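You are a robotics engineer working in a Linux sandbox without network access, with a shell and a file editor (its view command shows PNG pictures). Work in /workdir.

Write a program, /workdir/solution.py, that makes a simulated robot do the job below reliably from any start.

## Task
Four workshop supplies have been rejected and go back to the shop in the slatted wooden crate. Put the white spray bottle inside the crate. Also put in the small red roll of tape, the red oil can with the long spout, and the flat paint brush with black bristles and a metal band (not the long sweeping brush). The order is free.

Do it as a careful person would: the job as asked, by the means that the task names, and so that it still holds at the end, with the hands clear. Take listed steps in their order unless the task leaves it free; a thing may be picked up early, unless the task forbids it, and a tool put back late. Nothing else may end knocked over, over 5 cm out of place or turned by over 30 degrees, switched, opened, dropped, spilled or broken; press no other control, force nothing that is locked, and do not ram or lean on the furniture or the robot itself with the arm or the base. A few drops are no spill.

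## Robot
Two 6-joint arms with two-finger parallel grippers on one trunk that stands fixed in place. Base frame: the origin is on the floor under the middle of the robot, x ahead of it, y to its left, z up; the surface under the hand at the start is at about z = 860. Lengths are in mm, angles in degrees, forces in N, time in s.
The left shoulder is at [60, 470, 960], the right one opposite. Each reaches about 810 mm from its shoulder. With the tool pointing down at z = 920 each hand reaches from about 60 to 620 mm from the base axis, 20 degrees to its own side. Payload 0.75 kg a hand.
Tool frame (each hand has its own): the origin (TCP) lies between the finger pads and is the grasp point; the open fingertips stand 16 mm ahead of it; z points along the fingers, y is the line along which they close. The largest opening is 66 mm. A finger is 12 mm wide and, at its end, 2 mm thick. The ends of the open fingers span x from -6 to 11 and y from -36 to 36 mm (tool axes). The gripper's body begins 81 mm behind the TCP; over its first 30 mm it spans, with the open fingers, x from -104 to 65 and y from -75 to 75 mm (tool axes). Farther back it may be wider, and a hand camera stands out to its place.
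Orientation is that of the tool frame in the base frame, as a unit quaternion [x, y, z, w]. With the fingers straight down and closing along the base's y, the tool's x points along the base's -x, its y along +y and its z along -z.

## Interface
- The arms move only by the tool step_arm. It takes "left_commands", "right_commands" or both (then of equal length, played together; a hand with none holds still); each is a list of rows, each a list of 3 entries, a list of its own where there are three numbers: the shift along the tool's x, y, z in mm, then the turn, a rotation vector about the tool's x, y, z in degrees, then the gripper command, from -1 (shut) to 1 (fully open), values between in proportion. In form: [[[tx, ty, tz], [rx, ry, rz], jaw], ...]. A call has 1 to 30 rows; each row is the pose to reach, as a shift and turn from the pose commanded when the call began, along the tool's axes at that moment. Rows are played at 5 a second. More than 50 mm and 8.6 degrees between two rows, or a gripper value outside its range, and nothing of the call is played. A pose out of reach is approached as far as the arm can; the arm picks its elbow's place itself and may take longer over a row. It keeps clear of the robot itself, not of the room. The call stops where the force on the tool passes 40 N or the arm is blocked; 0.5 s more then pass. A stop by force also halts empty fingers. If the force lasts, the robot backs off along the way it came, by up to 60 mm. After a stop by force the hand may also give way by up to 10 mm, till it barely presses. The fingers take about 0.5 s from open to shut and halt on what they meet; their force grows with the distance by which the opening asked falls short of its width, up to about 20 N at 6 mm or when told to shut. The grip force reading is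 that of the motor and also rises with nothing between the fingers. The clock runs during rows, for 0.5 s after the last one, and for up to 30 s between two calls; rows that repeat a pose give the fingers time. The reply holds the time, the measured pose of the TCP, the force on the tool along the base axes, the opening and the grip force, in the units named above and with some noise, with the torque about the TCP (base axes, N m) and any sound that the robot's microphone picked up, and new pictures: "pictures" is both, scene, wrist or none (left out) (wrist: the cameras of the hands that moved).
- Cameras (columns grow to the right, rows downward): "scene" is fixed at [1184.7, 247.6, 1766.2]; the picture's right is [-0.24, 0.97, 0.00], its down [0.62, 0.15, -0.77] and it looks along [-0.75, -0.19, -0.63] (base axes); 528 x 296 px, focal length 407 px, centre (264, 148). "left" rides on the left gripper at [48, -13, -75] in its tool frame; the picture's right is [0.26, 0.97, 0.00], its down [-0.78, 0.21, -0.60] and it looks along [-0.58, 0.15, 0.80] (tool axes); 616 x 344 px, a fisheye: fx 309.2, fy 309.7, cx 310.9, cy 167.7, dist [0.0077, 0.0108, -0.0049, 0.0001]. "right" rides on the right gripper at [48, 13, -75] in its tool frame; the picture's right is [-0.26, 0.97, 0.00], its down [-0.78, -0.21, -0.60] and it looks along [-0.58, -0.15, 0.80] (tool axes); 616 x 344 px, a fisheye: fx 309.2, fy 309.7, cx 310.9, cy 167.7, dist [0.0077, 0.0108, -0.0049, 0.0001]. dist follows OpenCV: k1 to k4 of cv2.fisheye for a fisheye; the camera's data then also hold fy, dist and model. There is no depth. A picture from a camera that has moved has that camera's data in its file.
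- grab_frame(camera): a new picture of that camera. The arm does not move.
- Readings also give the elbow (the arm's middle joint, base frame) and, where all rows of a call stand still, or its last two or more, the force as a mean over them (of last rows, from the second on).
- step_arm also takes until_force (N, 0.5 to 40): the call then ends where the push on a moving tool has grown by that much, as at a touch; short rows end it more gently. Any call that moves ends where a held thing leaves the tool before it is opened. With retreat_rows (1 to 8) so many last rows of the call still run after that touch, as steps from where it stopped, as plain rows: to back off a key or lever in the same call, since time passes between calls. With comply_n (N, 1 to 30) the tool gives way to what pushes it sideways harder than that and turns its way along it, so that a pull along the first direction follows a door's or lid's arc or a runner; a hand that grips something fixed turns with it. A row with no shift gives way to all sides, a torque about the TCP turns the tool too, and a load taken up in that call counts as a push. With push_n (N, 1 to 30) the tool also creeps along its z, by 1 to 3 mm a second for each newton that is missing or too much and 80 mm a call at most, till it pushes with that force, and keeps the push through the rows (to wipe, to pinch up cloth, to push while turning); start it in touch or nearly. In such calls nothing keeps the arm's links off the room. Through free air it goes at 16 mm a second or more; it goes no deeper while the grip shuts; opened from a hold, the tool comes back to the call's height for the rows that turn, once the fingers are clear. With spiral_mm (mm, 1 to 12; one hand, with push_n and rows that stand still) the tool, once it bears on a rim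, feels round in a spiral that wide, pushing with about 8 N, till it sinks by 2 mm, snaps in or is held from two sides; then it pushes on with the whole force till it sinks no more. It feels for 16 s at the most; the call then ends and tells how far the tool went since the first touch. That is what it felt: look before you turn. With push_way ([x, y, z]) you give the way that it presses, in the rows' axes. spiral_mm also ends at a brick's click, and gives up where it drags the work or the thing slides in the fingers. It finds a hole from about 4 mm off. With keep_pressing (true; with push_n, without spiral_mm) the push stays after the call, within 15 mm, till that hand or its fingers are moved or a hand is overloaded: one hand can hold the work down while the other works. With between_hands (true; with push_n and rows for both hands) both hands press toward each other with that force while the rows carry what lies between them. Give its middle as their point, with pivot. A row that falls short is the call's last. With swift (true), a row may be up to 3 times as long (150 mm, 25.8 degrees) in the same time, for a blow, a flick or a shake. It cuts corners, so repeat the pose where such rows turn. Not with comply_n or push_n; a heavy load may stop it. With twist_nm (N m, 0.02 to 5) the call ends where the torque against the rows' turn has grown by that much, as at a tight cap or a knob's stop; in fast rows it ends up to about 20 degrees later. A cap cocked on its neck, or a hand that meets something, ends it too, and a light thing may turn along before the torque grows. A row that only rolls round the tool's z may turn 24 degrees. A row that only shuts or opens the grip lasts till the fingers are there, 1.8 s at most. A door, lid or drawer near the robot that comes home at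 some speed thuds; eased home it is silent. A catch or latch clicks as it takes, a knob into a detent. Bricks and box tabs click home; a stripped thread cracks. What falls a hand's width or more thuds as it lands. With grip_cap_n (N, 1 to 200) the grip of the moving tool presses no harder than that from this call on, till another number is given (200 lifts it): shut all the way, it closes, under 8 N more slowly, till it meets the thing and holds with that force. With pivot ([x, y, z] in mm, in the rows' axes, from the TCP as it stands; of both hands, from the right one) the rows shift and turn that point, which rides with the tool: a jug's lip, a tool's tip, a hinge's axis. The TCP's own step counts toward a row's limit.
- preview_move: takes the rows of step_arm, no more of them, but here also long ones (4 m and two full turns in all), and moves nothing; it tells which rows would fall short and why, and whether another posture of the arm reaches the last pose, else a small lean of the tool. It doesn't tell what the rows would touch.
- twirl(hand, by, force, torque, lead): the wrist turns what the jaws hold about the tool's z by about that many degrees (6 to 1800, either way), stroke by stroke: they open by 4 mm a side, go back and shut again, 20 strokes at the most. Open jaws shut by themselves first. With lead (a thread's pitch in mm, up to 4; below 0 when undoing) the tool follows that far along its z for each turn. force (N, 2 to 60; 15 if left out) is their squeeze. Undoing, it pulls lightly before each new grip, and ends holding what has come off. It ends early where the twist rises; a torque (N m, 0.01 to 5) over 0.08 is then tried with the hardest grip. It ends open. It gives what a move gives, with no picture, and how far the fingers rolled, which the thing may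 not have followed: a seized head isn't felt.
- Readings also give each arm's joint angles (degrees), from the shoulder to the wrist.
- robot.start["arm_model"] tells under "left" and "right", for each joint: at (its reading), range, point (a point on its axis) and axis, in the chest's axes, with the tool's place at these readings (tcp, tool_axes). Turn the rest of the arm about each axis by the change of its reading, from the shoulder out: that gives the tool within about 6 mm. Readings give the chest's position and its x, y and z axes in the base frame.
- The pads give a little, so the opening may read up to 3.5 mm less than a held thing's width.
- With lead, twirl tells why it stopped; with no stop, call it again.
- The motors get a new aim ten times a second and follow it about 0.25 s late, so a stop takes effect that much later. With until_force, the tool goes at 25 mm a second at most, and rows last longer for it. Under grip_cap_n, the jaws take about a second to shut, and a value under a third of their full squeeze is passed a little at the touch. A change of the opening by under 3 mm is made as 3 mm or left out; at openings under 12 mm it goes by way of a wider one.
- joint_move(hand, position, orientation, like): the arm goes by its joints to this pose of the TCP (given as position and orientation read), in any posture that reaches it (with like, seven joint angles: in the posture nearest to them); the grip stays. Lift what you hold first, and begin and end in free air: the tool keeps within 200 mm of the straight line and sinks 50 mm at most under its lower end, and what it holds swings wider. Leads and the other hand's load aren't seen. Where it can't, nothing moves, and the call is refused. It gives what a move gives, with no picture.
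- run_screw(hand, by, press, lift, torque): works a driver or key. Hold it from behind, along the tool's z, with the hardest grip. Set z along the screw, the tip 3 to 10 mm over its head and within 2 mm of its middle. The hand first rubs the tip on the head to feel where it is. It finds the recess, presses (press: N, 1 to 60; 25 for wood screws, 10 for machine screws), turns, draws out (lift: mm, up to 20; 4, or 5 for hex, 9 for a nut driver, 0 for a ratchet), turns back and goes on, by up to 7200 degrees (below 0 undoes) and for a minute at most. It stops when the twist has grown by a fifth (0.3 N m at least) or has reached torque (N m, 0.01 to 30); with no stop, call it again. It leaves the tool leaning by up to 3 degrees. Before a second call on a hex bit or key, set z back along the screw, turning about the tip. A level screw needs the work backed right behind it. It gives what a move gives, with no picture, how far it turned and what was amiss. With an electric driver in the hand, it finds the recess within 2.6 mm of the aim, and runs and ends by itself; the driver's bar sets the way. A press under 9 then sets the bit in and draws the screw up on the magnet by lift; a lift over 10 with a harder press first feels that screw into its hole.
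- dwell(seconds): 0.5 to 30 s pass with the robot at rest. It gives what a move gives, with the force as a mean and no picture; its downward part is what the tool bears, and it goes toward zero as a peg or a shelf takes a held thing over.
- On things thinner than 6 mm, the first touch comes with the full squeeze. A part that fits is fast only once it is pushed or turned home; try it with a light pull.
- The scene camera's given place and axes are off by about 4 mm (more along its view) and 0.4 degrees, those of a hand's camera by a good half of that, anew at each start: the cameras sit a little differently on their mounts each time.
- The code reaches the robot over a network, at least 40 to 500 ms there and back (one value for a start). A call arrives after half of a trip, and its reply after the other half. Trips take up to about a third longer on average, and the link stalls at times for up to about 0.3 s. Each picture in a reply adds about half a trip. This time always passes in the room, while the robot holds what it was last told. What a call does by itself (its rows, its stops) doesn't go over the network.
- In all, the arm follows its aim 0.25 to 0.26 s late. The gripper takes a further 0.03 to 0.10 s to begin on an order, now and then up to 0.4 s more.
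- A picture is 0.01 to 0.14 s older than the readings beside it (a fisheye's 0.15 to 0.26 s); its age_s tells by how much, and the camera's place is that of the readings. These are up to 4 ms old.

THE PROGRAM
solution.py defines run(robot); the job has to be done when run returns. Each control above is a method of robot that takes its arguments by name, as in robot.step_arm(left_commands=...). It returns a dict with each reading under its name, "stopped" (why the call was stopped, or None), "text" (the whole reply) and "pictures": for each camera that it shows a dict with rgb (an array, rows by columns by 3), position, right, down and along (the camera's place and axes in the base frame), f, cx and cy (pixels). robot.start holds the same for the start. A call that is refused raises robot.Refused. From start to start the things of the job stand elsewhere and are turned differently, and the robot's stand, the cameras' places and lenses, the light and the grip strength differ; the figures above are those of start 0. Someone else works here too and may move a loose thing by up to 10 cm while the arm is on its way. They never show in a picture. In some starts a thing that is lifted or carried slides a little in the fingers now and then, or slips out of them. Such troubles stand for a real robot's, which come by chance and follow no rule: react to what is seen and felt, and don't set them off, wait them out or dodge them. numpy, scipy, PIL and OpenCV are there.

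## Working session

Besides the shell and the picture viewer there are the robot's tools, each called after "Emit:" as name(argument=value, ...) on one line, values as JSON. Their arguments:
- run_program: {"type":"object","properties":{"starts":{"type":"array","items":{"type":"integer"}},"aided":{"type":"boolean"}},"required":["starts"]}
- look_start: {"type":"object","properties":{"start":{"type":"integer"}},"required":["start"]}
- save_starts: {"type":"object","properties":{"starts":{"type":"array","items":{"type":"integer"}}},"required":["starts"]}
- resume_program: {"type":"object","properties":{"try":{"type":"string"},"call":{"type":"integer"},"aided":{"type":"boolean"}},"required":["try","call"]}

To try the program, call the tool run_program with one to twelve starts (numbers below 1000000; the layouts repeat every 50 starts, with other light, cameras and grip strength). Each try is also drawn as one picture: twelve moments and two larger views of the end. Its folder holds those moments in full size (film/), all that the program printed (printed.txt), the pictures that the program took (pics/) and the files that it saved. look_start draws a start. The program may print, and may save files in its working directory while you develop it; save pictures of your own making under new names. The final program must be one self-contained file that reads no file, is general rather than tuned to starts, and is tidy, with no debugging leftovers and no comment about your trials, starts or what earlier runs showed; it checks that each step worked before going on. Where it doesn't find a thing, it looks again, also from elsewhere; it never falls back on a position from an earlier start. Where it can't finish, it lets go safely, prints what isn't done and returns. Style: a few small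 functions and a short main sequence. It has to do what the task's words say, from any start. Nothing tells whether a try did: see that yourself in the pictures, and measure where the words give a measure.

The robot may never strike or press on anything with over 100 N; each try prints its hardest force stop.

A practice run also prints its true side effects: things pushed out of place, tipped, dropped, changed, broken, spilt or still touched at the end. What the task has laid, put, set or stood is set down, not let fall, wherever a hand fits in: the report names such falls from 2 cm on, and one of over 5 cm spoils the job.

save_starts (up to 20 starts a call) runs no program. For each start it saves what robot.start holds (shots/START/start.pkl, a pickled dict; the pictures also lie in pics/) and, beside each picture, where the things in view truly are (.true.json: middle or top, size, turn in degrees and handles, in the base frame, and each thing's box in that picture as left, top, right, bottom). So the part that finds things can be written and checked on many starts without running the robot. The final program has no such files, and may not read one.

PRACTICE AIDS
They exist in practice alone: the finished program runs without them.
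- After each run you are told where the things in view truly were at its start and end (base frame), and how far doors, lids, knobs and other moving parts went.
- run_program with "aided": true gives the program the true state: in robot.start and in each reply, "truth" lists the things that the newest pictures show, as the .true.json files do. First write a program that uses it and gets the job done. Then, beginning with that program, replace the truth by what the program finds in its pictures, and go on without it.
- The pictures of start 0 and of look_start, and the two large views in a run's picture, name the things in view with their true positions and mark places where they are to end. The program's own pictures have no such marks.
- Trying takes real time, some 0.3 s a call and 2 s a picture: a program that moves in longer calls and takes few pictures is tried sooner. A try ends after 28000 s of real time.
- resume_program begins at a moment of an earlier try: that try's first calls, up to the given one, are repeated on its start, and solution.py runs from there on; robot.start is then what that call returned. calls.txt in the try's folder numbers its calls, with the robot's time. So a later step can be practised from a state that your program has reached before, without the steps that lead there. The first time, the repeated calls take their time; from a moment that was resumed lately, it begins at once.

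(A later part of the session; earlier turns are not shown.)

```bash
cd /workdir && sed -n 1,420p solution.py
```

```text
"""Puts the paint brush, the roll of tape, the oil can and the spray bottle into the crate.

Both hands look over the bench. Their pictures calibrate the arms and give the places of the crate, the four
things and the clutter. Each thing is then carried along a planned joint path, set down and looked for again.
Poses are 4 x 4 matrices in the base frame, lengths are in mm and angles in degrees.
"""
from contextlib import suppress
from functools import cached_property
from typing import NamedTuple

import cv2
import numpy as np
from scipy.linalg import block_diag
from scipy.ndimage import gaussian_filter, map_coordinates
from scipy.optimize import differential_evolution, least_squares, minimize
from scipy.spatial import cKDTree
from scipy.spatial.transform import Rotation

# Poses and kinematics

BENCH, FLOOR, RIM = 860.0, 872.0, 1070.0  # heights of the bench, and of the crate's floor and rim
UPPER_ARM, FOREARM, HAND = 305.9, 300.0, 200.0
SHOULDERS = {"left": (60.0, 470.0, 960.0), "right": (60.0, -470.0, 960.0)}
inv = np.linalg.inv


def shift(x=0.0, y=0.0, z=0.0):
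    offset = np.stack(np.broadcast_arrays(x, y, z), -1)
    pose = np.tile(np.eye(4), offset.shape[:-1] + (1, 1))
    pose[..., :3, 3] = offset
    return pose


def turn(axis, degrees):
    i, j = {"x": (1, 2), "y": (2, 0), "z": (0, 1)}[axis]
    angle = np.radians(degrees)
    pose = np.tile(np.eye(4), np.shape(angle) + (1, 1))
    pose[..., i, i] = pose[..., j, j] = np.cos(angle)
    pose[..., j, i], pose[..., i, j] = np.sin(angle), -np.sin(angle)
    return pose


def moved(pose, points):
    return points @ np.swapaxes(pose[..., :3, :3], -1, -2) + pose[..., None, :3, 3]


def apart(first, second):
    """The level distance between two points."""
    return np.hypot(first[0] - second[0], first[1] - second[1])


def nudge(values):
    """Poses from rows of a shift and a rotation vector in degrees."""
    pose = shift(values[..., 0], values[..., 1], values[..., 2])
    pose[..., :3, :3] = Rotation.from_rotvec(values[..., 3:], degrees=True).as_matrix()
    return pose


def between(start, goal, count):
    """Poses that shift and turn evenly from one pose to another."""
    step = inv(start) @ goal
    rotation = Rotation.from_matrix(step[:3, :3]).as_rotvec(degrees=True)
    return start @ nudge(np.linspace(0, np.r_[step[:3, 3], rotation], count))


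def heading(pose):
    return np.degrees(np.arctan2(pose[..., 1, 0], pose[..., 0, 0]))


def toppled(pose):
    return pose is not None and pose[2, 2] < 0.7


def to_forearm(base, waist, shoulder, elbow):
    return base @ turn("z", waist) @ turn("y", shoulder) @ shift(z=UPPER_ARM) @ turn("y", elbow)


def to_tool(base, joints):
    waist, shoulder, elbow, twist, bend, roll = np.moveaxis(joints, -1, 0)
    wrist = to_forearm(base, waist, shoulder, elbow) @ shift(z=FOREARM)
    return wrist @ turn("z", twist) @ turn("y", bend) @ turn("z", roll) @ shift(z=HAND)


def to_joints(base, tool):
    """Joint angles for a tool pose. A pose out of reach gives a negative elbow angle."""
    x, y, z = np.moveaxis((tool[..., :3, 3] - HAND * tool[..., :3, 2] - base[:3, 3]) @ base[:3, :3], -1, 0)
    cosine = (x * x + y * y + z * z - UPPER_ARM ** 2 - FOREARM ** 2) / (2 * UPPER_ARM * FOREARM)
    elbow = np.arccos(np.clip(cosine, -1, 1)) - np.maximum(cosine - 1, 0)
    shoulder = np.arctan2(np.hypot(x, y), z) - np.arctan2(FOREARM * np.sin(elbow), UPPER_ARM + FOREARM * np.cos(elbow))
    arm = np.degrees([np.arctan2(y, x), shoulder, elbow])
    m = np.swapaxes(to_forearm(base, *arm)[..., :3, :3], -1, -2) @ tool[..., :3, :3]
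    wrist = np.degrees([np.arctan2(m[..., 1, 2], m[..., 0, 2]), np.arccos(np.clip(m[..., 2, 2], -1, 1)),
                        np.arctan2(m[..., 2, 1], -m[..., 2, 0])])
    return np.stack([*arm, *wrist], -1)


# The four things

COLOURS = ["red", "not red", "bare", "green", "white", "pale", "grey", "black", "any"]
COLOUR_WEIGHTS = np.array([1, 0.5, 0.5, 3, 0.5, 0.15, 0.7, 0.5, 0])


class Grip(NamedTuple):
    """A way to grip a thing, in the thing's own frame."""

    point: tuple
    width: float
    opening: float
    facings: tuple  # headings from which the hand may come
    leans: tuple  # least and most lean of the hand from the vertical
    spin: float = 0  # how far the grip may be turned about the gripped part
    penalty: float = 0
    slant: float = 0  # lean of the gripped part
    depth: float = 8  # how far the point lies ahead of the TCP
    hooked: bool = False  # the fingers lie under a part of the thing, so they have to leave as they came


def lathe(colour, *levels):
    """Pieces between rings, each ring given as height, half length and half width."""
    angles = np.linspace(0, 2 * np.pi, 16, endpoint=False)
    rings = [np.c_[a * np.cos(angles), b * np.sin(angles), np.full(16, z)] for z, a, b in levels]
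    return [(colour, low, high) for low, high in zip(rings, rings[1:])]


def strip(colour, *sections):
    """Pieces between upright rectangles, each given as x and z of two ends and a half width."""
    frames = [np.array([(x0, -w, z0), (x0, w, z0), (x1, w, z1), (x1, -w, z1)], float) for x0, z0, x1, z1, w in sections]
    return [(colour, first, second) for first, second in zip(frames, frames[1:])]


class Thing:
    """A thing to fetch: its shape about its foot, its telling colour, how it may be gripped, and where it is now.

    A tall thing also has side grips, and the rolls at which it can rest, for when it has toppled.
    """

    def __init__(self, name, pieces, mark, grips, side_grips=(), rolls=(), tilt=0):
        self.name, self.mark, self.grips, self.side_grips = name, COLOURS.index(mark), grips, side_grips
        self.tilt, self.tall, self.round = tilt, bool(side_grips), grips[0].spin == 180
        self.colours = np.array([COLOURS.index(colour) for colour, _, _ in pieces])
        self.pieces = np.array([np.resize(np.r_[first, second], (32, 3)) for _, first, second in pieces])
        low, high = np.concatenate([ends for colour, *ends in pieces if colour != "bare"], axis=1)
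        self.solid = thinned(np.concatenate([*np.linspace(low, high, 7), self.pieces.mean(1)]), 5)
        self.points = thinned(np.r_[low, high], 14)
        marked = self.pieces[self.colours == self.mark]
        self.middle = np.append(np.average(marked.mean(1), 0, np.ptp(marked, axis=1).prod(1)), 1)
        self.rests = [np.eye(4)] + [shift(z=self.solid[:, 1].max()) @ turn("x", 90) @ turn("z", roll) for roll in rolls]
        self.pose, self.seen, self.packed, self.skew = None, False, False, np.eye(4)
        self.tries, self.alarms = 0, []

    def body(self):
        return moved(self.pose, self.solid)


def thinned(points, spacing):
    return points[np.unique(np.round(points / spacing), axis=0, return_index=True)[1]]


def paint_brush():
    shape = (strip("red", (-110, 4, -110, 13, 5), (-100, 3, -100, 14, 12), (-80, 3, -80, 14, 14), (-55, 3, -55, 14, 11),
                   (-28, 3, -28, 14, 9), (-14, 3, -14, 14, 12), (4, 2, 4, 15, 21), (20, 2, 20, 15, 23))
             + strip("grey", (20, 0, 20, 17, 24), (39, 0, 39, 17, 24), (58, 0, 58, 17, 24))
             + strip("black", (58, 1, 58, 16, 24), (84, 2, 84, 15, 25), (110, 4, 110, 13, 25)))
    grips = [Grip((-34, 0, 14), 22, 48, (0, 180), (0, 30)), Grip((-82, 0, 14), 29, 54, (0, 180), (0, 30), penalty=0.05)]
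    return Thing("paint brush", shape, "red", grips, tilt=8)


def roll_of_tape():
    shape = (lathe("bare", (0, 39, 39), (0, 31, 31)) + lathe("red", (0, 31, 31), (19, 31, 31), (19, 20, 20))
             + lathe("not red", (19, 20, 20), (19, 0, 0)))
    return Thing("roll of tape", shape, "red", [Grip((0, 24, 15), 14, 40, (0, 180), (0, 25), spin=180)])


def oil_can():
    shape = (lathe("red", (0, 39, 39), (33, 39, 39), (66, 39, 39), (92, 18, 18))
             + lathe("not red", (92, 19.5, 19.5), (108, 19.5, 19.5), (109, 8, 8), (128, 8, 8))
             + strip("any", (-4, 128, 4, 128, 4), (-12, 147, -5, 151, 4), (-28, 165, -24, 171, 4),
                     (-52, 177, -50, 183, 3), (-75, 181, -75, 186, 3), (-98, 181, -98, 185, 2),
                     (-121, 181, -121, 184, 2))
             + strip("red", (19, 102, 19, 105, 7), (52, 97, 54, 100, 7), (61, 88, 64, 89, 7), (61, 60, 64, 60, 7),
                     (61, 33, 64, 31, 7), (39, 24, 39, 21, 7))
             + strip("grey", (8, 123, 8, 125, 6), (34, 126, 34, 128, 6), (59, 115, 60, 117, 6)))
    grips = [Grip((0, 0, 103), 39, 66, (180,), (12, 20), spin=30), Grip((0, 0, 103), 39, 66, (180,), (20, 45), spin=13),
             Grip((-5, 0, 140), 8, 40, (180,), (-20, 45), penalty=0.15)]
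    side_grips = [Grip((-6, 0, 144), 8, 40, (facing,), leans, spin=110, slant=-23, depth=4, hooked=True)
                  for facing, leans in ((180, (65, 90)), (0, (-90, -65)))]
    return Thing("oil can", shape, "red", grips, side_grips, rolls=(0, 60, 120, 180))


def spray_bottle():
    shape = (lathe("pale", (0, 52, 29), (35, 52, 29), (70, 52, 29), (105, 52, 29))
             + lathe("white", (105, 52, 29), (128, 41, 25), (150, 28, 20), (174, 15, 15), (202, 15, 15))
             + lathe("green", (202, 16.5, 16.5), (224, 16.5, 16.5), (225, 11, 11), (235, 11, 11))
             + strip("white", (-45, 247, -44, 270, 13), (-12, 236, -10, 268, 13), (20, 234, 27, 265, 13),
                     (36, 223, 37, 254, 13), (43, 223, 44, 228, 13))
             + strip("green", (-59, 251, -59, 266, 7), (-45, 251, -45, 266, 7))
             + strip("green", (-40, 245, -32, 243, 6), (-49, 218, -43, 218, 6), (-47, 198, -41, 198, 6)))
    grips = [Grip((0, 0, 189), 30, 66, (180,), (55, 65), depth=5, hooked=True),
             Grip((0, 0, 189), 30, 54, (90, 270), (45, 65), spin=12, penalty=0.1, depth=5, hooked=True),
             Grip((0, 0, 242), 26, 66, (0, 180), (45, 60), penalty=0.5)]
    side_grips = [Grip((0, 0, 184), 30, 56, (90, 270), leans, depth=2, hooked=True) for leans in ((65, 90), (-90, -65))]
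    return Thing("spray bottle", shape, "green", grips, side_grips, rolls=(0, 180))


# Cameras and calibration

FINGER_OUTLINES = [[(0, 96), (226, 68), (228, 104), (116, 344), (0, 344)],
                   [(408, 112), (560, 210), (622, 220), (622, 344), (414, 344), (388, 145)]]


def camera_pose(picture):
    pose = shift(*picture["position"])
    pose[:3, :3] = Rotation.from_matrix(np.c_[picture["right"], picture["down"], picture["along"]]).as_matrix()
    return pose


class View:
    """A picture and where it was taken from: by an arm's hand camera with the fingers open, or by the scene camera."""

    def __init__(self, picture, arm=None):
        self.rgb, self.arm, self.pose = np.ascontiguousarray(picture["rgb"], np.uint8), arm, camera_pose(picture)
        self.focal = np.array([picture["f"], picture.get("fy", picture["f"])])
        self.centre = np.array([picture["cx"], picture["cy"]])
        self.angles = np.linspace(0, np.pi if arm else 1.4, 1000)
        self.radii = np.tan(self.angles)
        self.clear, self.depths = np.ones(self.rgb.shape[:2], np.uint8), None
        if arm:
            self.radii = self.angles * np.polyval([*picture["dist"][::-1], 1], np.minimum(self.angles, 1.3) ** 2)
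            self.joints = to_joints(arm.stand, self.pose @ inv(arm.mount))
            self.place()
            for outline in FINGER_OUTLINES:
                cv2.fillPoly(self.clear, [np.array([(u if arm.side == "left" else 621 - u, v) for u, v in outline])], 0)

    def place(self):
        """Takes the camera's pose from the arm's present calibration."""
        self.pose = self.arm.camera(self.joints)

    @cached_property
    def maps(self):
        return colour_maps(self)

    def sight(self, crate):
        if self.depths is None:
            self.depths = cv2.erode(sight_depths(self, crate), np.ones((3, 3)))
        return self.depths

    def pixels(self, points):
        local = (points - self.pose[:3, 3]) @ self.pose[:3, :3]
        across = np.hypot(local[..., 0], local[..., 1]) + 1e-9
        radius = np.interp(np.arctan2(across, local[..., 2]), self.angles, self.radii)
        return self.centre + self.focal * local[..., :2] * (radius / across)[..., None]

    def rays(self, pixels):
        """Unit directions in the camera's own axes."""
        flat = (pixels - self.centre) / self.focal
        radius = np.linalg.norm(flat, axis=-1, keepdims=True) + 1e-9
        angle = np.interp(radius, self.radii, self.angles)
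        return np.concatenate([flat / radius * np.sin(angle), np.cos(angle)], -1)


def features(view):
    """The rays and descriptors of a view's SIFT features."""
    grey = cv2.resize(cv2.cvtColor(view.rgb, cv2.COLOR_RGB2GRAY), None, fx=2, fy=2, interpolation=cv2.INTER_CUBIC)
    mask = cv2.erode(cv2.resize(view.clear, None, fx=2, fy=2), np.ones((13, 13)))
    keys, marks = cv2.SIFT_create(1500, contrastThreshold=0.012).detectAndCompute(grey, mask)
    return view.rays(np.array([key.pt for key in keys]) / 2 - 0.25), np.sqrt(marks / marks.sum(1, keepdims=True))


def matches(views):
    """For each feature seen twice: the two views' numbers and its ray in each."""
    found, numbers, rays = [features(view) for view in views], [], []
    for i, j in zip(*np.triu_indices(len(views), 1)):
        unlike = np.sqrt(np.maximum(2 - 2 * found[i][1] @ found[j][1].T, 0))
        best, (nearest, second) = unlike.argmin(1), np.partition(unlike, 1, axis=1)[:, :2].T
        sure = (nearest < 0.78 * second) & (unlike.argmin(0)[best] == np.arange(len(best)))
        numbers += [(i, j)] * sure.sum()
        rays.append(np.stack([found[i][0][sure], found[j][0][best[sure]]], 1))
    return np.array(numbers), np.concatenate(rays)


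def calibrate(arm, views):
    """Finds the arm's joint offsets and its camera's seat so that the views agree. Gives the points agreed on."""
    numbers, rays = matches(views)
    joints = np.array([view.joints for view in views])

    def sightlines(guess):
        arm.offsets = guess[:6] * (0, 0.5, 0.5, 2.5, 2.5, 2.5)
        arm.seat = nudge(guess[6:] * (1.5, 1.5, 3, 0.25, 0.25, 0.25))
        poses = arm.camera(joints)[numbers]
        first, second = np.einsum("nkij,nkj->kni", poses[..., :3, :3], rays)
        return first, second, poses[:, 0, :3, 3], poses[:, 1, :3, 3] - poses[:, 0, :3, 3]

    def misfits(guess):
        first, second, _, baseline = sightlines(guess)
        normal = np.cross(baseline, first + second)
        return views[0].focal[0] * ((first - second) * normal).sum(1) / np.linalg.norm(normal, axis=1)

    guess = np.zeros(12)
    for scale in (20, 12, 8, 5, 3, 2, 1.5, 1, 0.7, 0.7, 0.5, 0.5):
        weights = 0.5 / scale / (1 + (misfits(guess) / scale) ** 2)
        guess = least_squares(lambda v: np.r_[misfits(v) * weights, v], guess, max_nfev=3).x
    first, second, eyes, baseline = sightlines(guess)
    for view in views:
        view.place()
    normal = np.cross(first, second)
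    points = eyes + first * ((np.cross(baseline, second) * normal).sum(1) / (normal * normal).sum(1))[:, None]
    return points[(np.abs(misfits(guess)) < 0.7) & (np.linalg.norm(normal, axis=1) > 0.25)]


# Finding the crate, the clutter and the things

def placed(spots, height=BENCH):
    """Poses from rows of x, y and yaw."""
    return shift(spots[..., 0], spots[..., 1], height) @ turn("z", spots[..., 2])


def climb(score, spot, spread, rounds=14):
    """Random search about a spot, narrowing as it goes. Gives the best score and its spot."""
    random = np.random.default_rng(0)
    for scale in np.geomspace(1, 0.04, rounds):
        tries = spot + np.r_[np.zeros((1, len(spot))), random.normal(size=(31, len(spot)))] * spread * scale
        scores = score(tries)
        spot = tries[scores.argmax()]
    return scores.max(), spot


def blurred(image, spread):
    return cv2.GaussianBlur(image, (0, 0), spread)


def edge_map(view, blur):
    """The direction of the edge at each pixel, doubled, as a complex number no longer than 1."""
    image = blurred(np.log(view.rgb + np.float32(12)), 0.7)
    slope = cv2.Sobel(image, -1, 0, 1) - 1j * cv2.Sobel(image, -1, 1, 0)
    edges = (slope ** 2).sum(-1) / ((np.abs(slope) ** 2).sum(-1) + 0.4) * cv2.erode(view.clear, np.ones((7, 7)))
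    return gaussian_filter(edges, blur)


def rim_score(views, maps, crates, count):
    """For each pose of the crate: how well the edges of its rim lie along edges in the views."""
    along = np.linspace(-0.88, 0.88, count)[:, None]
    lines = [(x, 0, RIM - BENCH) + along * (0, 150, 0) for x in (-200, -191, 191, 200)]
    lines += [(0, y, RIM - BENCH) + along * (200, 0, 0) for y in (-150, -141, 141, 150)]
    points, total = moved(crates[:, None], np.array(lines)), 0
    for view, edges in zip(views, maps):
        pixels = view.pixels(points)
        direction = np.gradient(pixels @ (1, 1j), axis=-1)
        found = map_coordinates(edges, [pixels[..., 1], pixels[..., 0]], order=1)
        total += (found * direction.conj() / direction).real.mean((1, 2))
    return total


def find_crate(views, points):
    """A score and the crate's pose in the views, levelled by its rim and by those points that lie on the bench."""
    def score(tries, maps, count):
        crates = shift(z=RIM) @ nudge(tries) @ shift(z=BENCH - RIM)
        heights = moved(inv(crates), low)[..., 2]
        return (rim_score(views, maps, crates, count) + 0.5 * np.mean(1 / (1 + (heights - 1) ** 2 / 9), axis=1)
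                - ((tries[:, 2:5] / (6, 0.6, 0.6)) ** 2).sum(1) * 0.02)

    low = points[(np.abs(points[:, 2] - BENCH) < 15) & (points[:, 0] < 650)]
    low = low[::len(low) // 200 + 1]
    soft, sharp = [edge_map(view, 2) for view in views], [edge_map(view, 0) for view in views]
    grid = np.mgrid[270:640:12, -190:170:12, 0:1, 0:1, 0:1, -24:25:4].reshape(6, -1).T.astype(float)
    best = grid[np.argsort(-np.concatenate([score(part, soft, 3) for part in np.array_split(grid, 10)]))[:8]]
    best = [climb(lambda tries: score(tries, sharp, 8), spot, (8, 8, 4, 0.4, 0.4, 1.5))[1] for spot in best]
    spot = max(best, key=lambda spot: score(spot[None], sharp, 30))
    total, spot = climb(lambda tries: score(tries, sharp, 30), spot, (3, 3, 2, 0.3, 0.3, 0.5), 40)
    return total, shift(z=RIM) @ nudge(spot) @ shift(z=BENCH - RIM)


def crate_offset(view, crate):
    """The shift and turn about its middle by which the crate seems displaced in one view, as x, y and yaw."""
    def score(tries):
        return rim_score([view], edges, crate @ placed(tries, 0), 20)

    edges = [edge_map(view, 0.5)]
    grid = np.mgrid[-112:113:4, -112:113:4, 0:1].reshape(3, -1).T.astype(float)
    return climb(score, grid[score(grid).argmax()], (3, 3, 1))[1]


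def colour_maps(view):
    """For each of COLOURS how well each pixel agrees with it, from -1 to 1. Colours are judged against the wood's."""
    image = blurred(np.float32(view.rgb), 0.7) + 6
    r, g, b = np.moveaxis(image, -1, 0)
    wood = np.median(np.r_[image[(r > 1.14 * g) & (g > 1.14 * b) & (view.clear > 0)], [(140, 106, 74)] * 200], axis=0)
    r, g, b = np.moveaxis(np.log(image / wood), -1, 0)
    tint, cool = r - g + 0.45 * (b - g), b - r
    red, green = (tint - 0.22) / 0.12, np.minimum(-tint - 0.13, np.log(image[..., 1] / image[..., 0]) - 0.04) / 0.08
    grey = np.minimum((cool - 0.2 * g - 0.22) / 0.12, -red)
    white = np.min([(cool - 0.17) / 0.1, (g + 0.1) / 0.2, -green], axis=0)
    black = np.minimum((cool - 0.6 * g - 0.45) / 0.2, -red)
    maps = np.clip([red, -red, -red, green, white, np.maximum(white, green), grey, black, 0 * r], -1, 1)
    return (maps * view.clear).astype(np.float16)


def sight_depths(view, crate):
    """How far each pixel's ray goes before the fingers or the crate's walls block it."""
    eye, depths = inv(crate) @ view.pose, 1e4 * view.clear
    rays = view.rays(np.mgrid[:depths.shape[1], :depths.shape[0]].T) @ eye[:3, :3].T
    for middle, half in CRATE_BOXES:
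        for corner in {(x * middle[0], y * middle[1], middle[2]) for x in (1, -1) for y in (1, -1)}:
            to_middle, to_faces = (corner - eye[:3, 3]) / rays, np.abs(half / rays)
            enter, leave = (to_middle - to_faces).max(-1), (to_middle + to_faces).min(-1)
            depths = np.where((enter > 0) & (enter < leave), np.minimum(depths, enter), depths)
    return np.float32(depths)


def ranges(view, points):
    return np.linalg.norm(points - view.pose[:3, 3], axis=-1)


def find_dark(views, crate):
    """Points just above the bench that look grey or black from all sides: small parts, and the floor beyond it."""
    grid = np.moveaxis(np.mgrid[130:700:5, -750:750:5, BENCH + 7:BENCH + 60:16], 0, -1)
    votes = voters = 0
    for view in views:
        pixels = np.moveaxis(view.pixels(grid), -1, 0)[::-1]
        grey = np.maximum(view.maps[COLOURS.index("grey")], view.maps[COLOURS.index("black")]).astype(float)
        sees = map_coordinates(view.sight(crate), pixels, order=0) > ranges(view, grid)
```

```bash
cd /workdir && sed -n 420,800p solution.py
```

```text
        sees = map_coordinates(view.sight(crate), pixels, order=0) > ranges(view, grid)
        votes, voters = votes + sees * map_coordinates(grey, pixels, order=1), voters + sees
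    filled = (voters > 2) & (votes > 0.5 * voters)
    wide = cv2.dilate(cv2.erode(np.uint8(filled.any(2)), np.ones((5, 5))), np.ones((11, 11)))
    filled[wide > 0, 1:] = False
    return grid[filled]


def finer(image):
    return cv2.resize(np.float32(image), None, fx=4, fy=4)


def likeness(views, crate, level):
    """How well the views' patterns agree on a level grid of points, made four times as fine."""
    total = squares = voters = 0
    for view in views:
        pixels = finer(view.pixels(level))
        sees = np.float32(cv2.remap(view.sight(crate), pixels, None, cv2.INTER_NEAREST) > finer(ranges(view, level)))
        pattern = np.log(cv2.remap(view.rgb, pixels, None, cv2.INTER_LINEAR).sum(-1, np.float32) + 36)
        pattern -= blurred(pattern, 2)
        pattern *= sees / np.sqrt(blurred(pattern ** 2, 2.5) + 4e-4)
        total, squares, voters = total + pattern, squares + pattern ** 2, voters + sees
    return blurred(total ** 2 - squares, 2) / (blurred(voters ** 2 - voters, 2) + 3)


def find_raised(views, crate):
    """Points on top of broad things of any colour: the views agree there, and not on the bench below."""
    levels = np.mgrid[180:740:10, -800:800:10, BENCH - 3:BENCH + 80:4].transpose(3, 1, 2, 0)
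    scores = np.array([likeness(views, crate, level) for level in levels])
    tops = np.dstack([finer(levels[0, ..., :2]), levels[scores.argmax(0), 0, 0, 2]])
    found = (scores.max(0) > np.maximum(scores[:5].max(0) + 0.08, 0.25)) & (depth_inside(crate, tops) < -30)
    _, labels, stats, _ = cv2.connectedComponentsWithStats(np.uint8(found))
    return thinned(tops[(stats[labels, cv2.CC_STAT_AREA] > 200) & (cv2.erode(np.uint8(found), np.ones((4, 4))) > 0)], 5)


def find_clutter(views, crate, bodies):
    """Points of whatever else lies on the bench."""
    points = np.r_[find_dark(views, crate), find_raised(views, crate)]
    beside = cloud(body * (1, 1, 0) for body in bodies).query(points * (1, 1, 0))[0]
    return points[(beside > 16) & (depth_inside(crate, points) < -20)]


def draw(view, thing, pose):
    """The pixels that a thing covers at this pose: their rows and columns, colours' numbers and least distances."""
    corners = moved(pose, thing.pieces)
    outlines = view.pixels(corners)
    low = np.maximum(outlines.min((0, 1)), 0).astype(int)
    size = np.minimum(outlines.max((0, 1)) + 2, view.clear.shape[::-1]).astype(int) - low
    canvas = np.zeros(np.maximum(size[::-1], 0), np.uint8)
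    if canvas.size:
        outlines = np.int32((outlines - low) * 8)
        for piece in np.argsort(-ranges(view, corners.mean(1)).round(), kind="stable"):
            cv2.fillConvexPoly(canvas, cv2.convexHull(outlines[piece]), int(piece) + 1, shift=3)
    rows, columns = np.nonzero(canvas)
    pieces = canvas[rows, columns] - 1
    return rows + low[1], columns + low[0], thing.colours[pieces], ranges(view, corners).min(1)[pieces]


class Finder:
    """Finds one thing by drawing its shape into views and comparing the colours where nothing else hides it."""

    def __init__(self, thing, crate, others):
        self.thing, self.crate, self.others, self.sights = thing, crate, others, {}

    def sight(self, view):
        """How far each pixel's ray goes before something other than the thing blocks it."""
        if view not in self.sights:
            depths = self.sights[view] = view.sight(self.crate).copy()
            for other in self.others:
                rows, columns, _, distances = draw(view, other, other.pose)
                depths[rows, columns] = np.minimum(depths[rows, columns], distances)
        return self.sights[view]

    def agreement(self, view, pose, worths=COLOUR_WEIGHTS):
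        """In square mm, the thing's area that agrees with the view less that which doesn't, and its area in sight."""
        rows, columns, colours, distances = draw(view, self.thing, pose)
        scale = np.sum((pose @ self.thing.middle - view.pose[:, 3]) ** 2) / view.focal.prod()
        weights = scale * worths[colours] * (distances < self.sight(view)[rows, columns])
        return max(weights @ view.maps[colours, rows, columns], -0.2 * weights.sum()), weights.sum()

    def through_wall(self, pose):
        depths = depth_inside(self.crate, moved(pose, self.thing.points))
        return depths.min() < -25 and depths.max() > 15

    def fit(self, views, pose):
        return sum(self.agreement(view, pose)[0] for view in views)

    def sightings(self, views, pose):
        """Those of the views that plainly show the thing at this pose. None count unless its telling colour shows."""
        mark_only = np.eye(len(COLOURS))[self.thing.mark]
        if sum(self.agreement(view, pose, mark_only)[0] for view in views) < 100:
            return []
        agreements = [self.agreement(view, pose) for view in views]
        return [view for view, (fit, area) in zip(views, agreements) if fit > max(0.45 * area, 900)]

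    def swung(self, pose, degrees):
        """The pose turned about the upright through the thing's axis, half way along it."""
        x, y, _, _ = pose @ (0, 0, self.thing.solid[:, 2].mean(), 1)
        return shift(x, y) @ turn("z", degrees) @ shift(-x, -y) @ pose

    def refine(self, views, pose, step):
        """The pose nearby, shifted along the bench and swung, that fits the views best."""
        def at(v):
            return shift(v[0], v[1]) @ self.swung(pose, v[2] * (not self.thing.round))

        limits = dict(initial_simplex=(np.eye(4, 3) - 0.25) * step, xatol=step / 15, fatol=np.inf, maxfev=70)
        return at(minimize(lambda v: -self.fit(views, at(v)), np.zeros(3), method="Nelder-Mead", options=limits).x)

    def blobs(self, view, rest):
        """For each blob of the thing's telling colour: where it lies, and the thing's poses there at every turn."""
        x, y, height, _ = rest @ self.thing.middle
        unclaimed = self.sight(view) == view.sight(self.crate)
        _, _, stats, centres = cv2.connectedComponentsWithStats(np.uint8(unclaimed & (view.maps[self.thing.mark] > 0)))
        for ray in view.rays(centres[1:][stats[1:, cv2.CC_STAT_AREA] > 20]) @ view.pose[:3, :3].T:
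            spot = view.pose[:3, 3] + ray * (BENCH + height - view.pose[2, 3]) / min(ray[2], -0.01)
            spot[2] = FLOOR if depth_inside(self.crate, spot) > 0 else BENCH
            yield spot, shift(*spot) @ turn("z", np.arange(0, 360, 20)) @ shift(-x, -y) @ rest

    def find(self, views, rests, allowed, guesses):
        """The pose that fits best with the thing's mark at an allowed place, and the views that show it there."""
        def fit(pose):
            credit = (1 - 0.15 * toppled(pose)) * (1 - 0.7 * self.through_wall(pose))
            return self.fit(views, pose) * credit if allowed(pose @ self.thing.middle) else -np.inf

        poses = list(guesses)
        for rest in rests:
            rough = [max(turned, key=lambda pose: self.fit([view], pose))
                     for view in views for spot, turned in self.blobs(view, rest) if allowed(spot)]
            rough = [self.refine(views, pose, 16) for pose in sorted(rough, key=fit)[-3:]]
            for best in sorted(rough, key=fit)[-1:]:
                poses += [max(self.swung(best, side + np.arange(-90, 90, 10)), key=fit) for side in (0, 180)]
        poses = [self.refine(self.sightings(views, pose) or views, pose, 6) for pose in poses]
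        pose = max(poses, key=fit, default=None)
        possible = poses and allowed(pose @ self.thing.middle) and not self.through_wall(pose)
        return pose, self.sightings(views, pose) if possible else []


# Planning. The crate is modelled as boxes (middle, half size) and the arm as balls (middle, radius).

JOINT_LOW = np.array([-120, -85, 16, -150, 20, -163])
JOINT_HIGH = np.array([120, 75, 158, 150, 121, 163])
WIDEST, STANDOFF, BENT = 66.0, 50.0, 60.0
STIFFNESS = np.array([9, 9, 5, 1.5, 1.5, 0.8]) * 1e-4
INNER_HALVES = np.array([191, 141])
CRATE_BOXES = np.array([[(195.5, 0, 105), (4.5, 150, 105)], [(0, 145.5, 105), (200, 4.5, 105)],
                        [(179, 129, 105), (12, 12, 105)]])
FINGER_BALLS = np.array([(0, 1, 12, 5), (0, 3, -3, 7), (0, 6, -20, 11), (-11, 8, -38, 10), (11, 8, -38, 10),
                         (-19, 9, -56, 11), (19, 9, -56, 11), (0, 9, -68, 17)], float)
HAND_BALLS = np.array([(x, y, -92, 15) for x in (-8, 8) for y in (-62, -37, -12, 12, 37, 62)]
                      + [(54, 0, -84, 16), (30, 0, -92, 15), (0, 0, -122, 33), (0, 0, -160, 30), (0, 0, -200, 32),
                         (-50, 0, -124, 18), (-84, 0, -116, 30)], float)
FOREARM_BALLS = np.array([(0, 0, z, 30 if 120 < z < 210 else 24) for z in range(0, 300, 18)], float)


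class Plan(NamedTuple):
    """A carry: the tool's pose in the thing's frame, and the thing's poses at rest and as it is let go."""

    cost: float
    grip: Grip
    hold: np.ndarray
    spot: np.ndarray
    release: np.ndarray


def crate_distance(crate, points):
    """How far the points are from the crate's walls and posts."""
    folded = np.abs((points - crate[:3, 3]) @ crate[:3, :3])
    beyond = np.abs(folded[..., None, :] - CRATE_BOXES[:, 0]) - CRATE_BOXES[:, 1]
    return (np.linalg.norm(np.maximum(beyond, 0), axis=-1) + np.minimum(beyond.max(-1), 0)).min(-1)


def depth_inside(crate, points):
    """How far the points lie within the crate's walls, seen from above."""
    return (INNER_HALVES - np.abs((points - crate[:3, 3]) @ crate[:3, :2])).min(-1)


def cloud(points):
    return cKDTree(np.concatenate([np.zeros((1, 3)), *points]))


class Space:
    """What one arm has to keep clear of: the crate, and other bodies given as points."""

    def __init__(self, base, crate, bodies):
        self.base, self.crate, self.tree = base, crate, cloud(bodies)

    def distance(self, points):
        nearest = self.tree.query(points, distance_upper_bound=70)[0]
        return np.minimum(crate_distance(self.crate, points), np.minimum(nearest, 3 * (nearest - 12)))

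    def gaps(self, joints, opening):
        """How far each ball of the hand and the forearm is from touching something."""
        finger = FINGER_BALLS + (0, opening / 2, 0, 0)
        hand = np.r_[finger, finger * (1, -1, 1, 1), HAND_BALLS]
        centres = np.concatenate([moved(to_tool(self.base, joints), hand[:, :3]),
                                  moved(to_forearm(self.base, *joints[:, :3].T), FOREARM_BALLS[:, :3])], 1)
        gaps = self.distance(centres) - np.r_[hand[:, 3], FOREARM_BALLS[:, 3]]
        own = np.linalg.norm(centres[:, len(hand):] - centres[:, len(hand) - 1, None], axis=-1) - 35
        return np.c_[gaps, own.min(1), centres[:, 2 * len(finger):, 2].min(1) - BENCH - 30]


def strain(joints):
    """Degrees beyond the comfortable range of each joint."""
    beyond = np.maximum(joints - JOINT_HIGH, 0) + np.maximum(JOINT_LOW - joints, 0)
    beyond[..., 2] += np.maximum(36 - joints[..., 2], 0) ** 2 / 150
    return beyond


def crowding(gaps):
    return np.exp(-np.clip(gaps, -40, None) / 10)


def hold_of(grip, facing, lean, spin):
    """The tool's pose in the thing's frame, with the pads at the grip's point."""
    x, y, z = grip.point
    pads = shift(x, 0, z) @ turn("y", grip.slant) @ turn("z", spin) @ shift(y=y)
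    return pads @ turn("z", facing) @ turn("y", 180 - lean) @ shift(z=-grip.depth)


def rising(thing, spot, count):
    """Poses of a toppled thing as it is raised on its bottom edge until it hangs upright just above a spot."""
    yaw, tilt, roll = Rotation.from_matrix(thing.pose[:3, :3]).as_euler("ZXZ", degrees=True)
    swing, way = (heading(spot) - yaw - roll + 180) % 360 - 180, spot - thing.pose
    for share in np.linspace(0, 1, count):
        pose = shift(*(thing.pose + share ** 2 * way).T[3, :2]) @ turn("z", yaw + share * swing)
        pose = pose @ turn("x", (1 - share) * tilt) @ turn("z", roll)
        yield shift(z=BENCH + 16 * share - moved(pose, thing.points[thing.points[:, 2] < 5])[..., 2].min(-1)) @ pose


def squeeze(gaps):
    """The cost of a list of gaps at the ends of a carry, where a touch is worse than on the way."""
    return sum(crowding(gap) + 0.2 * np.maximum(3 - gap, 0) for gap in gaps)


class Carry:
    """The choices in carrying a thing by one grip: the hold, and the spot that leaves the kept room free.

    Without a source only the crate's end counts. Given the next hold, the spot is on the bench, to take hold anew.
    """

    def __init__(self, thing, grip, space, kept, source, then):
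        self.thing, self.grip, self.space = thing, grip, space
        self.kept, self.source, self.then = cloud(kept), source, then

    def poses(self, choice):
        """The hold, the thing's pose at rest and its pose as it is let go."""
        facing, lean, spin, x, y, yaw, drop, tilt = choice
        facing = np.take(self.grip.facings, facing.astype(int))
        if self.then is None:
            spot = self.space.crate @ shift(150 * x, 100 * y, FLOOR - BENCH) @ turn("z", 130 * yaw - spin - facing)
        else:
            x, y = (160 * x, 160 * y) if toppled(self.source) else (50 * x - 50, 60 * y)
            spot = shift(self.source[0, 3] + x, self.source[1, 3] + y, BENCH) @ turn("z", 180 * yaw)
        fall = np.maximum(drop, -moved(turn("y", tilt), self.thing.points)[..., 2].min(-1))
        return hold_of(self.grip, facing, lean, spin), spot, spot @ shift(z=fall) @ turn("y", tilt)

    def hand_cost(self, hold, spot, release, way):
        stands = [release @ hold] + [pose @ held for pose, held in ((self.source, hold), (spot, self.then))
                                     if pose is not None and held is not None]
        clear = [shift(z=STANDOFF) @ stands[0]] + [pose @ shift(z=-STANDOFF) for pose in stands[not self.grip.hooked:]]
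        hands = [(pose, self.grip.opening) for pose in stands] + [(pose, WIDEST) for pose in clear]
        hands += [(pose @ hold, self.grip.width) for pose in way[2:-1:2]]
        joints = to_joints(self.space.base, np.array([pose for pose, _ in hands]))
        gaps = [self.space.gaps(angles, opening).min(1) for angles, (_, opening) in zip(joints, hands)]
        jumps = np.maximum(np.abs(np.diff(to_joints(self.space.base, way @ hold), axis=0)) - 24, 0)
        aloft = strain(to_joints(self.space.base, shift(z=210) @ np.array(stands))) * 0.02 * self.thing.tall
        strains = np.r_[strain(joints), jumps, aloft].sum((0, 2))
        return squeeze(gaps) + 0.2 * strains + 1e-4 * np.abs(joints[:len(stands), :, 5]).sum(0)

    def thing_cost(self, spot, release, way):
        passed = [release, shift(z=55) @ release, shift(z=110) @ release, *way[2:-1:2]]
        points = [moved(pose, self.thing.points[i % 3::3]) for i, pose in enumerate(passed)]
        points = np.concatenate([moved(spot, self.thing.points), *points], 1)
        inside = depth_inside(self.space.crate, points).min(1) * (1 if self.then is None else -1)
        spare = 2 * np.maximum(self.kept.query(points, distance_upper_bound=40)[0].min(1) - 12, 0)
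        gap = np.minimum(self.space.distance(points).min(1), inside)
        return squeeze([gap]) + crowding(spare) + 0.01 * (release - spot)[:, 2, 3]

    def cost(self, choice):
        hold, spot, release = self.poses(choice)
        way = np.array(list(rising(self.thing, spot, 11)) if toppled(self.source) else [spot])
        liking = self.thing.tall * 3e-4 * np.abs(choice[2]) + toppled(self.source) * 0.1 * np.hypot(*choice[3:5])
        cramp = self.hand_cost(hold, spot, release, way) + self.thing_cost(spot, release, way)
        return cramp + liking + self.grip.penalty

    def best(self):
        grip, thing = self.grip, self.thing
        bounds = [(0, len(grip.facings) - 0.01), grip.leans, (-grip.spin, grip.spin), (-1, 1), (-1, 1), (-1, 1),
                  (0, 0 if thing.tall else 14), (-thing.tilt, thing.tilt)]
        found = differential_evolution(self.cost, bounds, vectorized=True, updating="deferred", popsize=16, maxiter=60,
                                       recombination=0.95, polish=False, seed=0)
        return Plan(found.fun, grip, *self.poses(found.x))


def options(thing, space, kept=(), source=None, then=None):
    """A plan for each way to grip the thing, the best first."""
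    grips = thing.side_grips if toppled(source) else thing.grips
    return sorted((Carry(thing, grip, space, kept, source, then).best() for grip in grips), key=lambda plan: plan.cost)


def settle(path, blocks, gradient, top):
    """The step that balances the springs between the knots of a path against the pull on each knot.

    Given the knot where the arm is straightest, shoulder and elbow are made to turn the same way about it:
    turned against each other in a nearly straight arm, their friction reads as a large force.
    """
    legs = np.diff(np.eye(len(path)), axis=0)
    rest = 0.3 * np.sign(np.arange(len(legs)) + 0.5 - top)[:, None]
    straight = (np.abs(legs) @ path[:, 2:3] < 2 * BENT) * (0, 1, 1, 0, 0, 0) * (top > 0)
    step, tight, stretch = np.zeros_like(path), np.zeros(straight.shape), np.kron(legs, np.eye(6))
    for _ in range(6 if top else 1):
        springs = stretch.T * (STIFFNESS + tight).ravel() @ stretch + block_diag(*blocks)
        pull = legs.T @ (tight * rest - (STIFFNESS + tight) * (legs @ path)) - gradient
        step[1:-1] = np.linalg.solve(springs[6:-6, 6:-6], pull[1:-1].ravel()).reshape(-1, 6)
        tight = np.maximum(tight, straight * (legs @ (path + step) / rest < 1))
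    return step


def relax(path, residuals, rounds, sliding, top=0):
    """Gauss-Newton on the inner knots of a joint path. Unless sliding, the knots keep their places along it."""
    probes = np.r_[np.zeros((1, 6)), 0.1 * np.eye(6)]
    for _ in range(rounds):
        values = residuals((path + probes[:, None]).reshape(-1, 6)).reshape(7, len(path), -1)
        slopes = np.moveaxis(values[1:] - values[0], 0, 1) / 0.1
        ahead = np.gradient(path, axis=0) * STIFFNESS
        ahead *= (not sliding) / np.linalg.norm(ahead + 1e-12, axis=1, keepdims=True)
        blocks = slopes @ np.swapaxes(slopes, 1, 2) + ahead[:, :, None] * ahead[:, None] + 2e-4 * np.eye(6)
        step = settle(path, blocks, (slopes @ values[0][..., None])[..., 0], top)
        path = path + 0.7 * step / np.maximum(1, np.abs(step).max(1, keepdims=True) / 4)
    return path


def resample(points, count, lengths):
    """Evenly spaced points along a line whose legs have these lengths."""
    along = np.r_[0, np.cumsum(lengths + 1e-6)]
    return np.array([np.interp(np.linspace(0, along[-1], count), along, column) for column in points.T]).T


def travel(base, path):
    """Length of each leg of a joint path in mm, with a degree of the tool's turn counted as 4 mm."""
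    poses = to_tool(base, path)
    legs = inv(poses[:-1]) @ poses[1:]
    turns = np.degrees(Rotation.from_matrix(legs[:, :3, :3]).magnitude())
    return np.hypot(np.linalg.norm(legs[:, :3, 3], axis=1), 4 * turns)


def raised(base, pose, height):
    """The posture with the tool so much higher, and just so much nearer that the shoulder turns back."""
    low = to_joints(base, pose)
    nearer = -np.arange(height / 3)
    bearing = np.radians(low[0])
    highs = to_joints(base, shift(nearer * np.cos(bearing), nearer * np.sin(bearing), height) @ pose)
    return highs[np.argmax((highs[:, 1] < low[1] - 0.6) | (highs[:, 2] > BENT))]


def pads_of(hold):
    """An upright frame between the pads, with its y along their closing line, in the held thing's frame."""
    return shift(*(hold @ shift(z=8))[:3, 3]) @ turn("z", heading(hold @ turn("z", 90)) - 90)


def swaying(thing, tool, hold):
    """Points of a carried thing, half of them as gripped and half as they would hang after turning in the pads."""
    points, gripped = moved(inv(pads_of(hold)), thing.points), tool @ inv(hold) @ pads_of(hold)
    droop = np.degrees(np.arctan2(gripped[:, 2, 0], gripped[:, 2, 2])) if thing.tall else inv(pads_of(hold))[0, 3] / 7
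    return np.concatenate([moved(gripped, points[::2]), moved(gripped @ turn("y", droop), points[1::2])], 1)


def arch(space, start, goal, opening, height, thing, hold):
    """A joint path that goes up to this height, over and down, eased away from obstacles, and how cramped it is."""
    def comfort(joints):
        if not thing:
            return 0.3 * strain(joints)
        tipping = (to_tool(space.base, joints) @ inv(hold) @ pads_of(hold))[:, 2, :2]
        return np.c_[0.3 * strain(joints), tipping * ((1.0, 2.0) if thing.tall else (0.5, 0.4))]

    def gaps(joints):
        tool = to_tool(space.base, joints)
        found = [space.gaps(joints, opening), tool[:, 2, 3] - BENCH - 30]
        if thing:
            points = swaying(thing, tool, hold)
            found += [space.distance(points), 2 * (points[..., 2].min(1) - BENCH - 15)]
```

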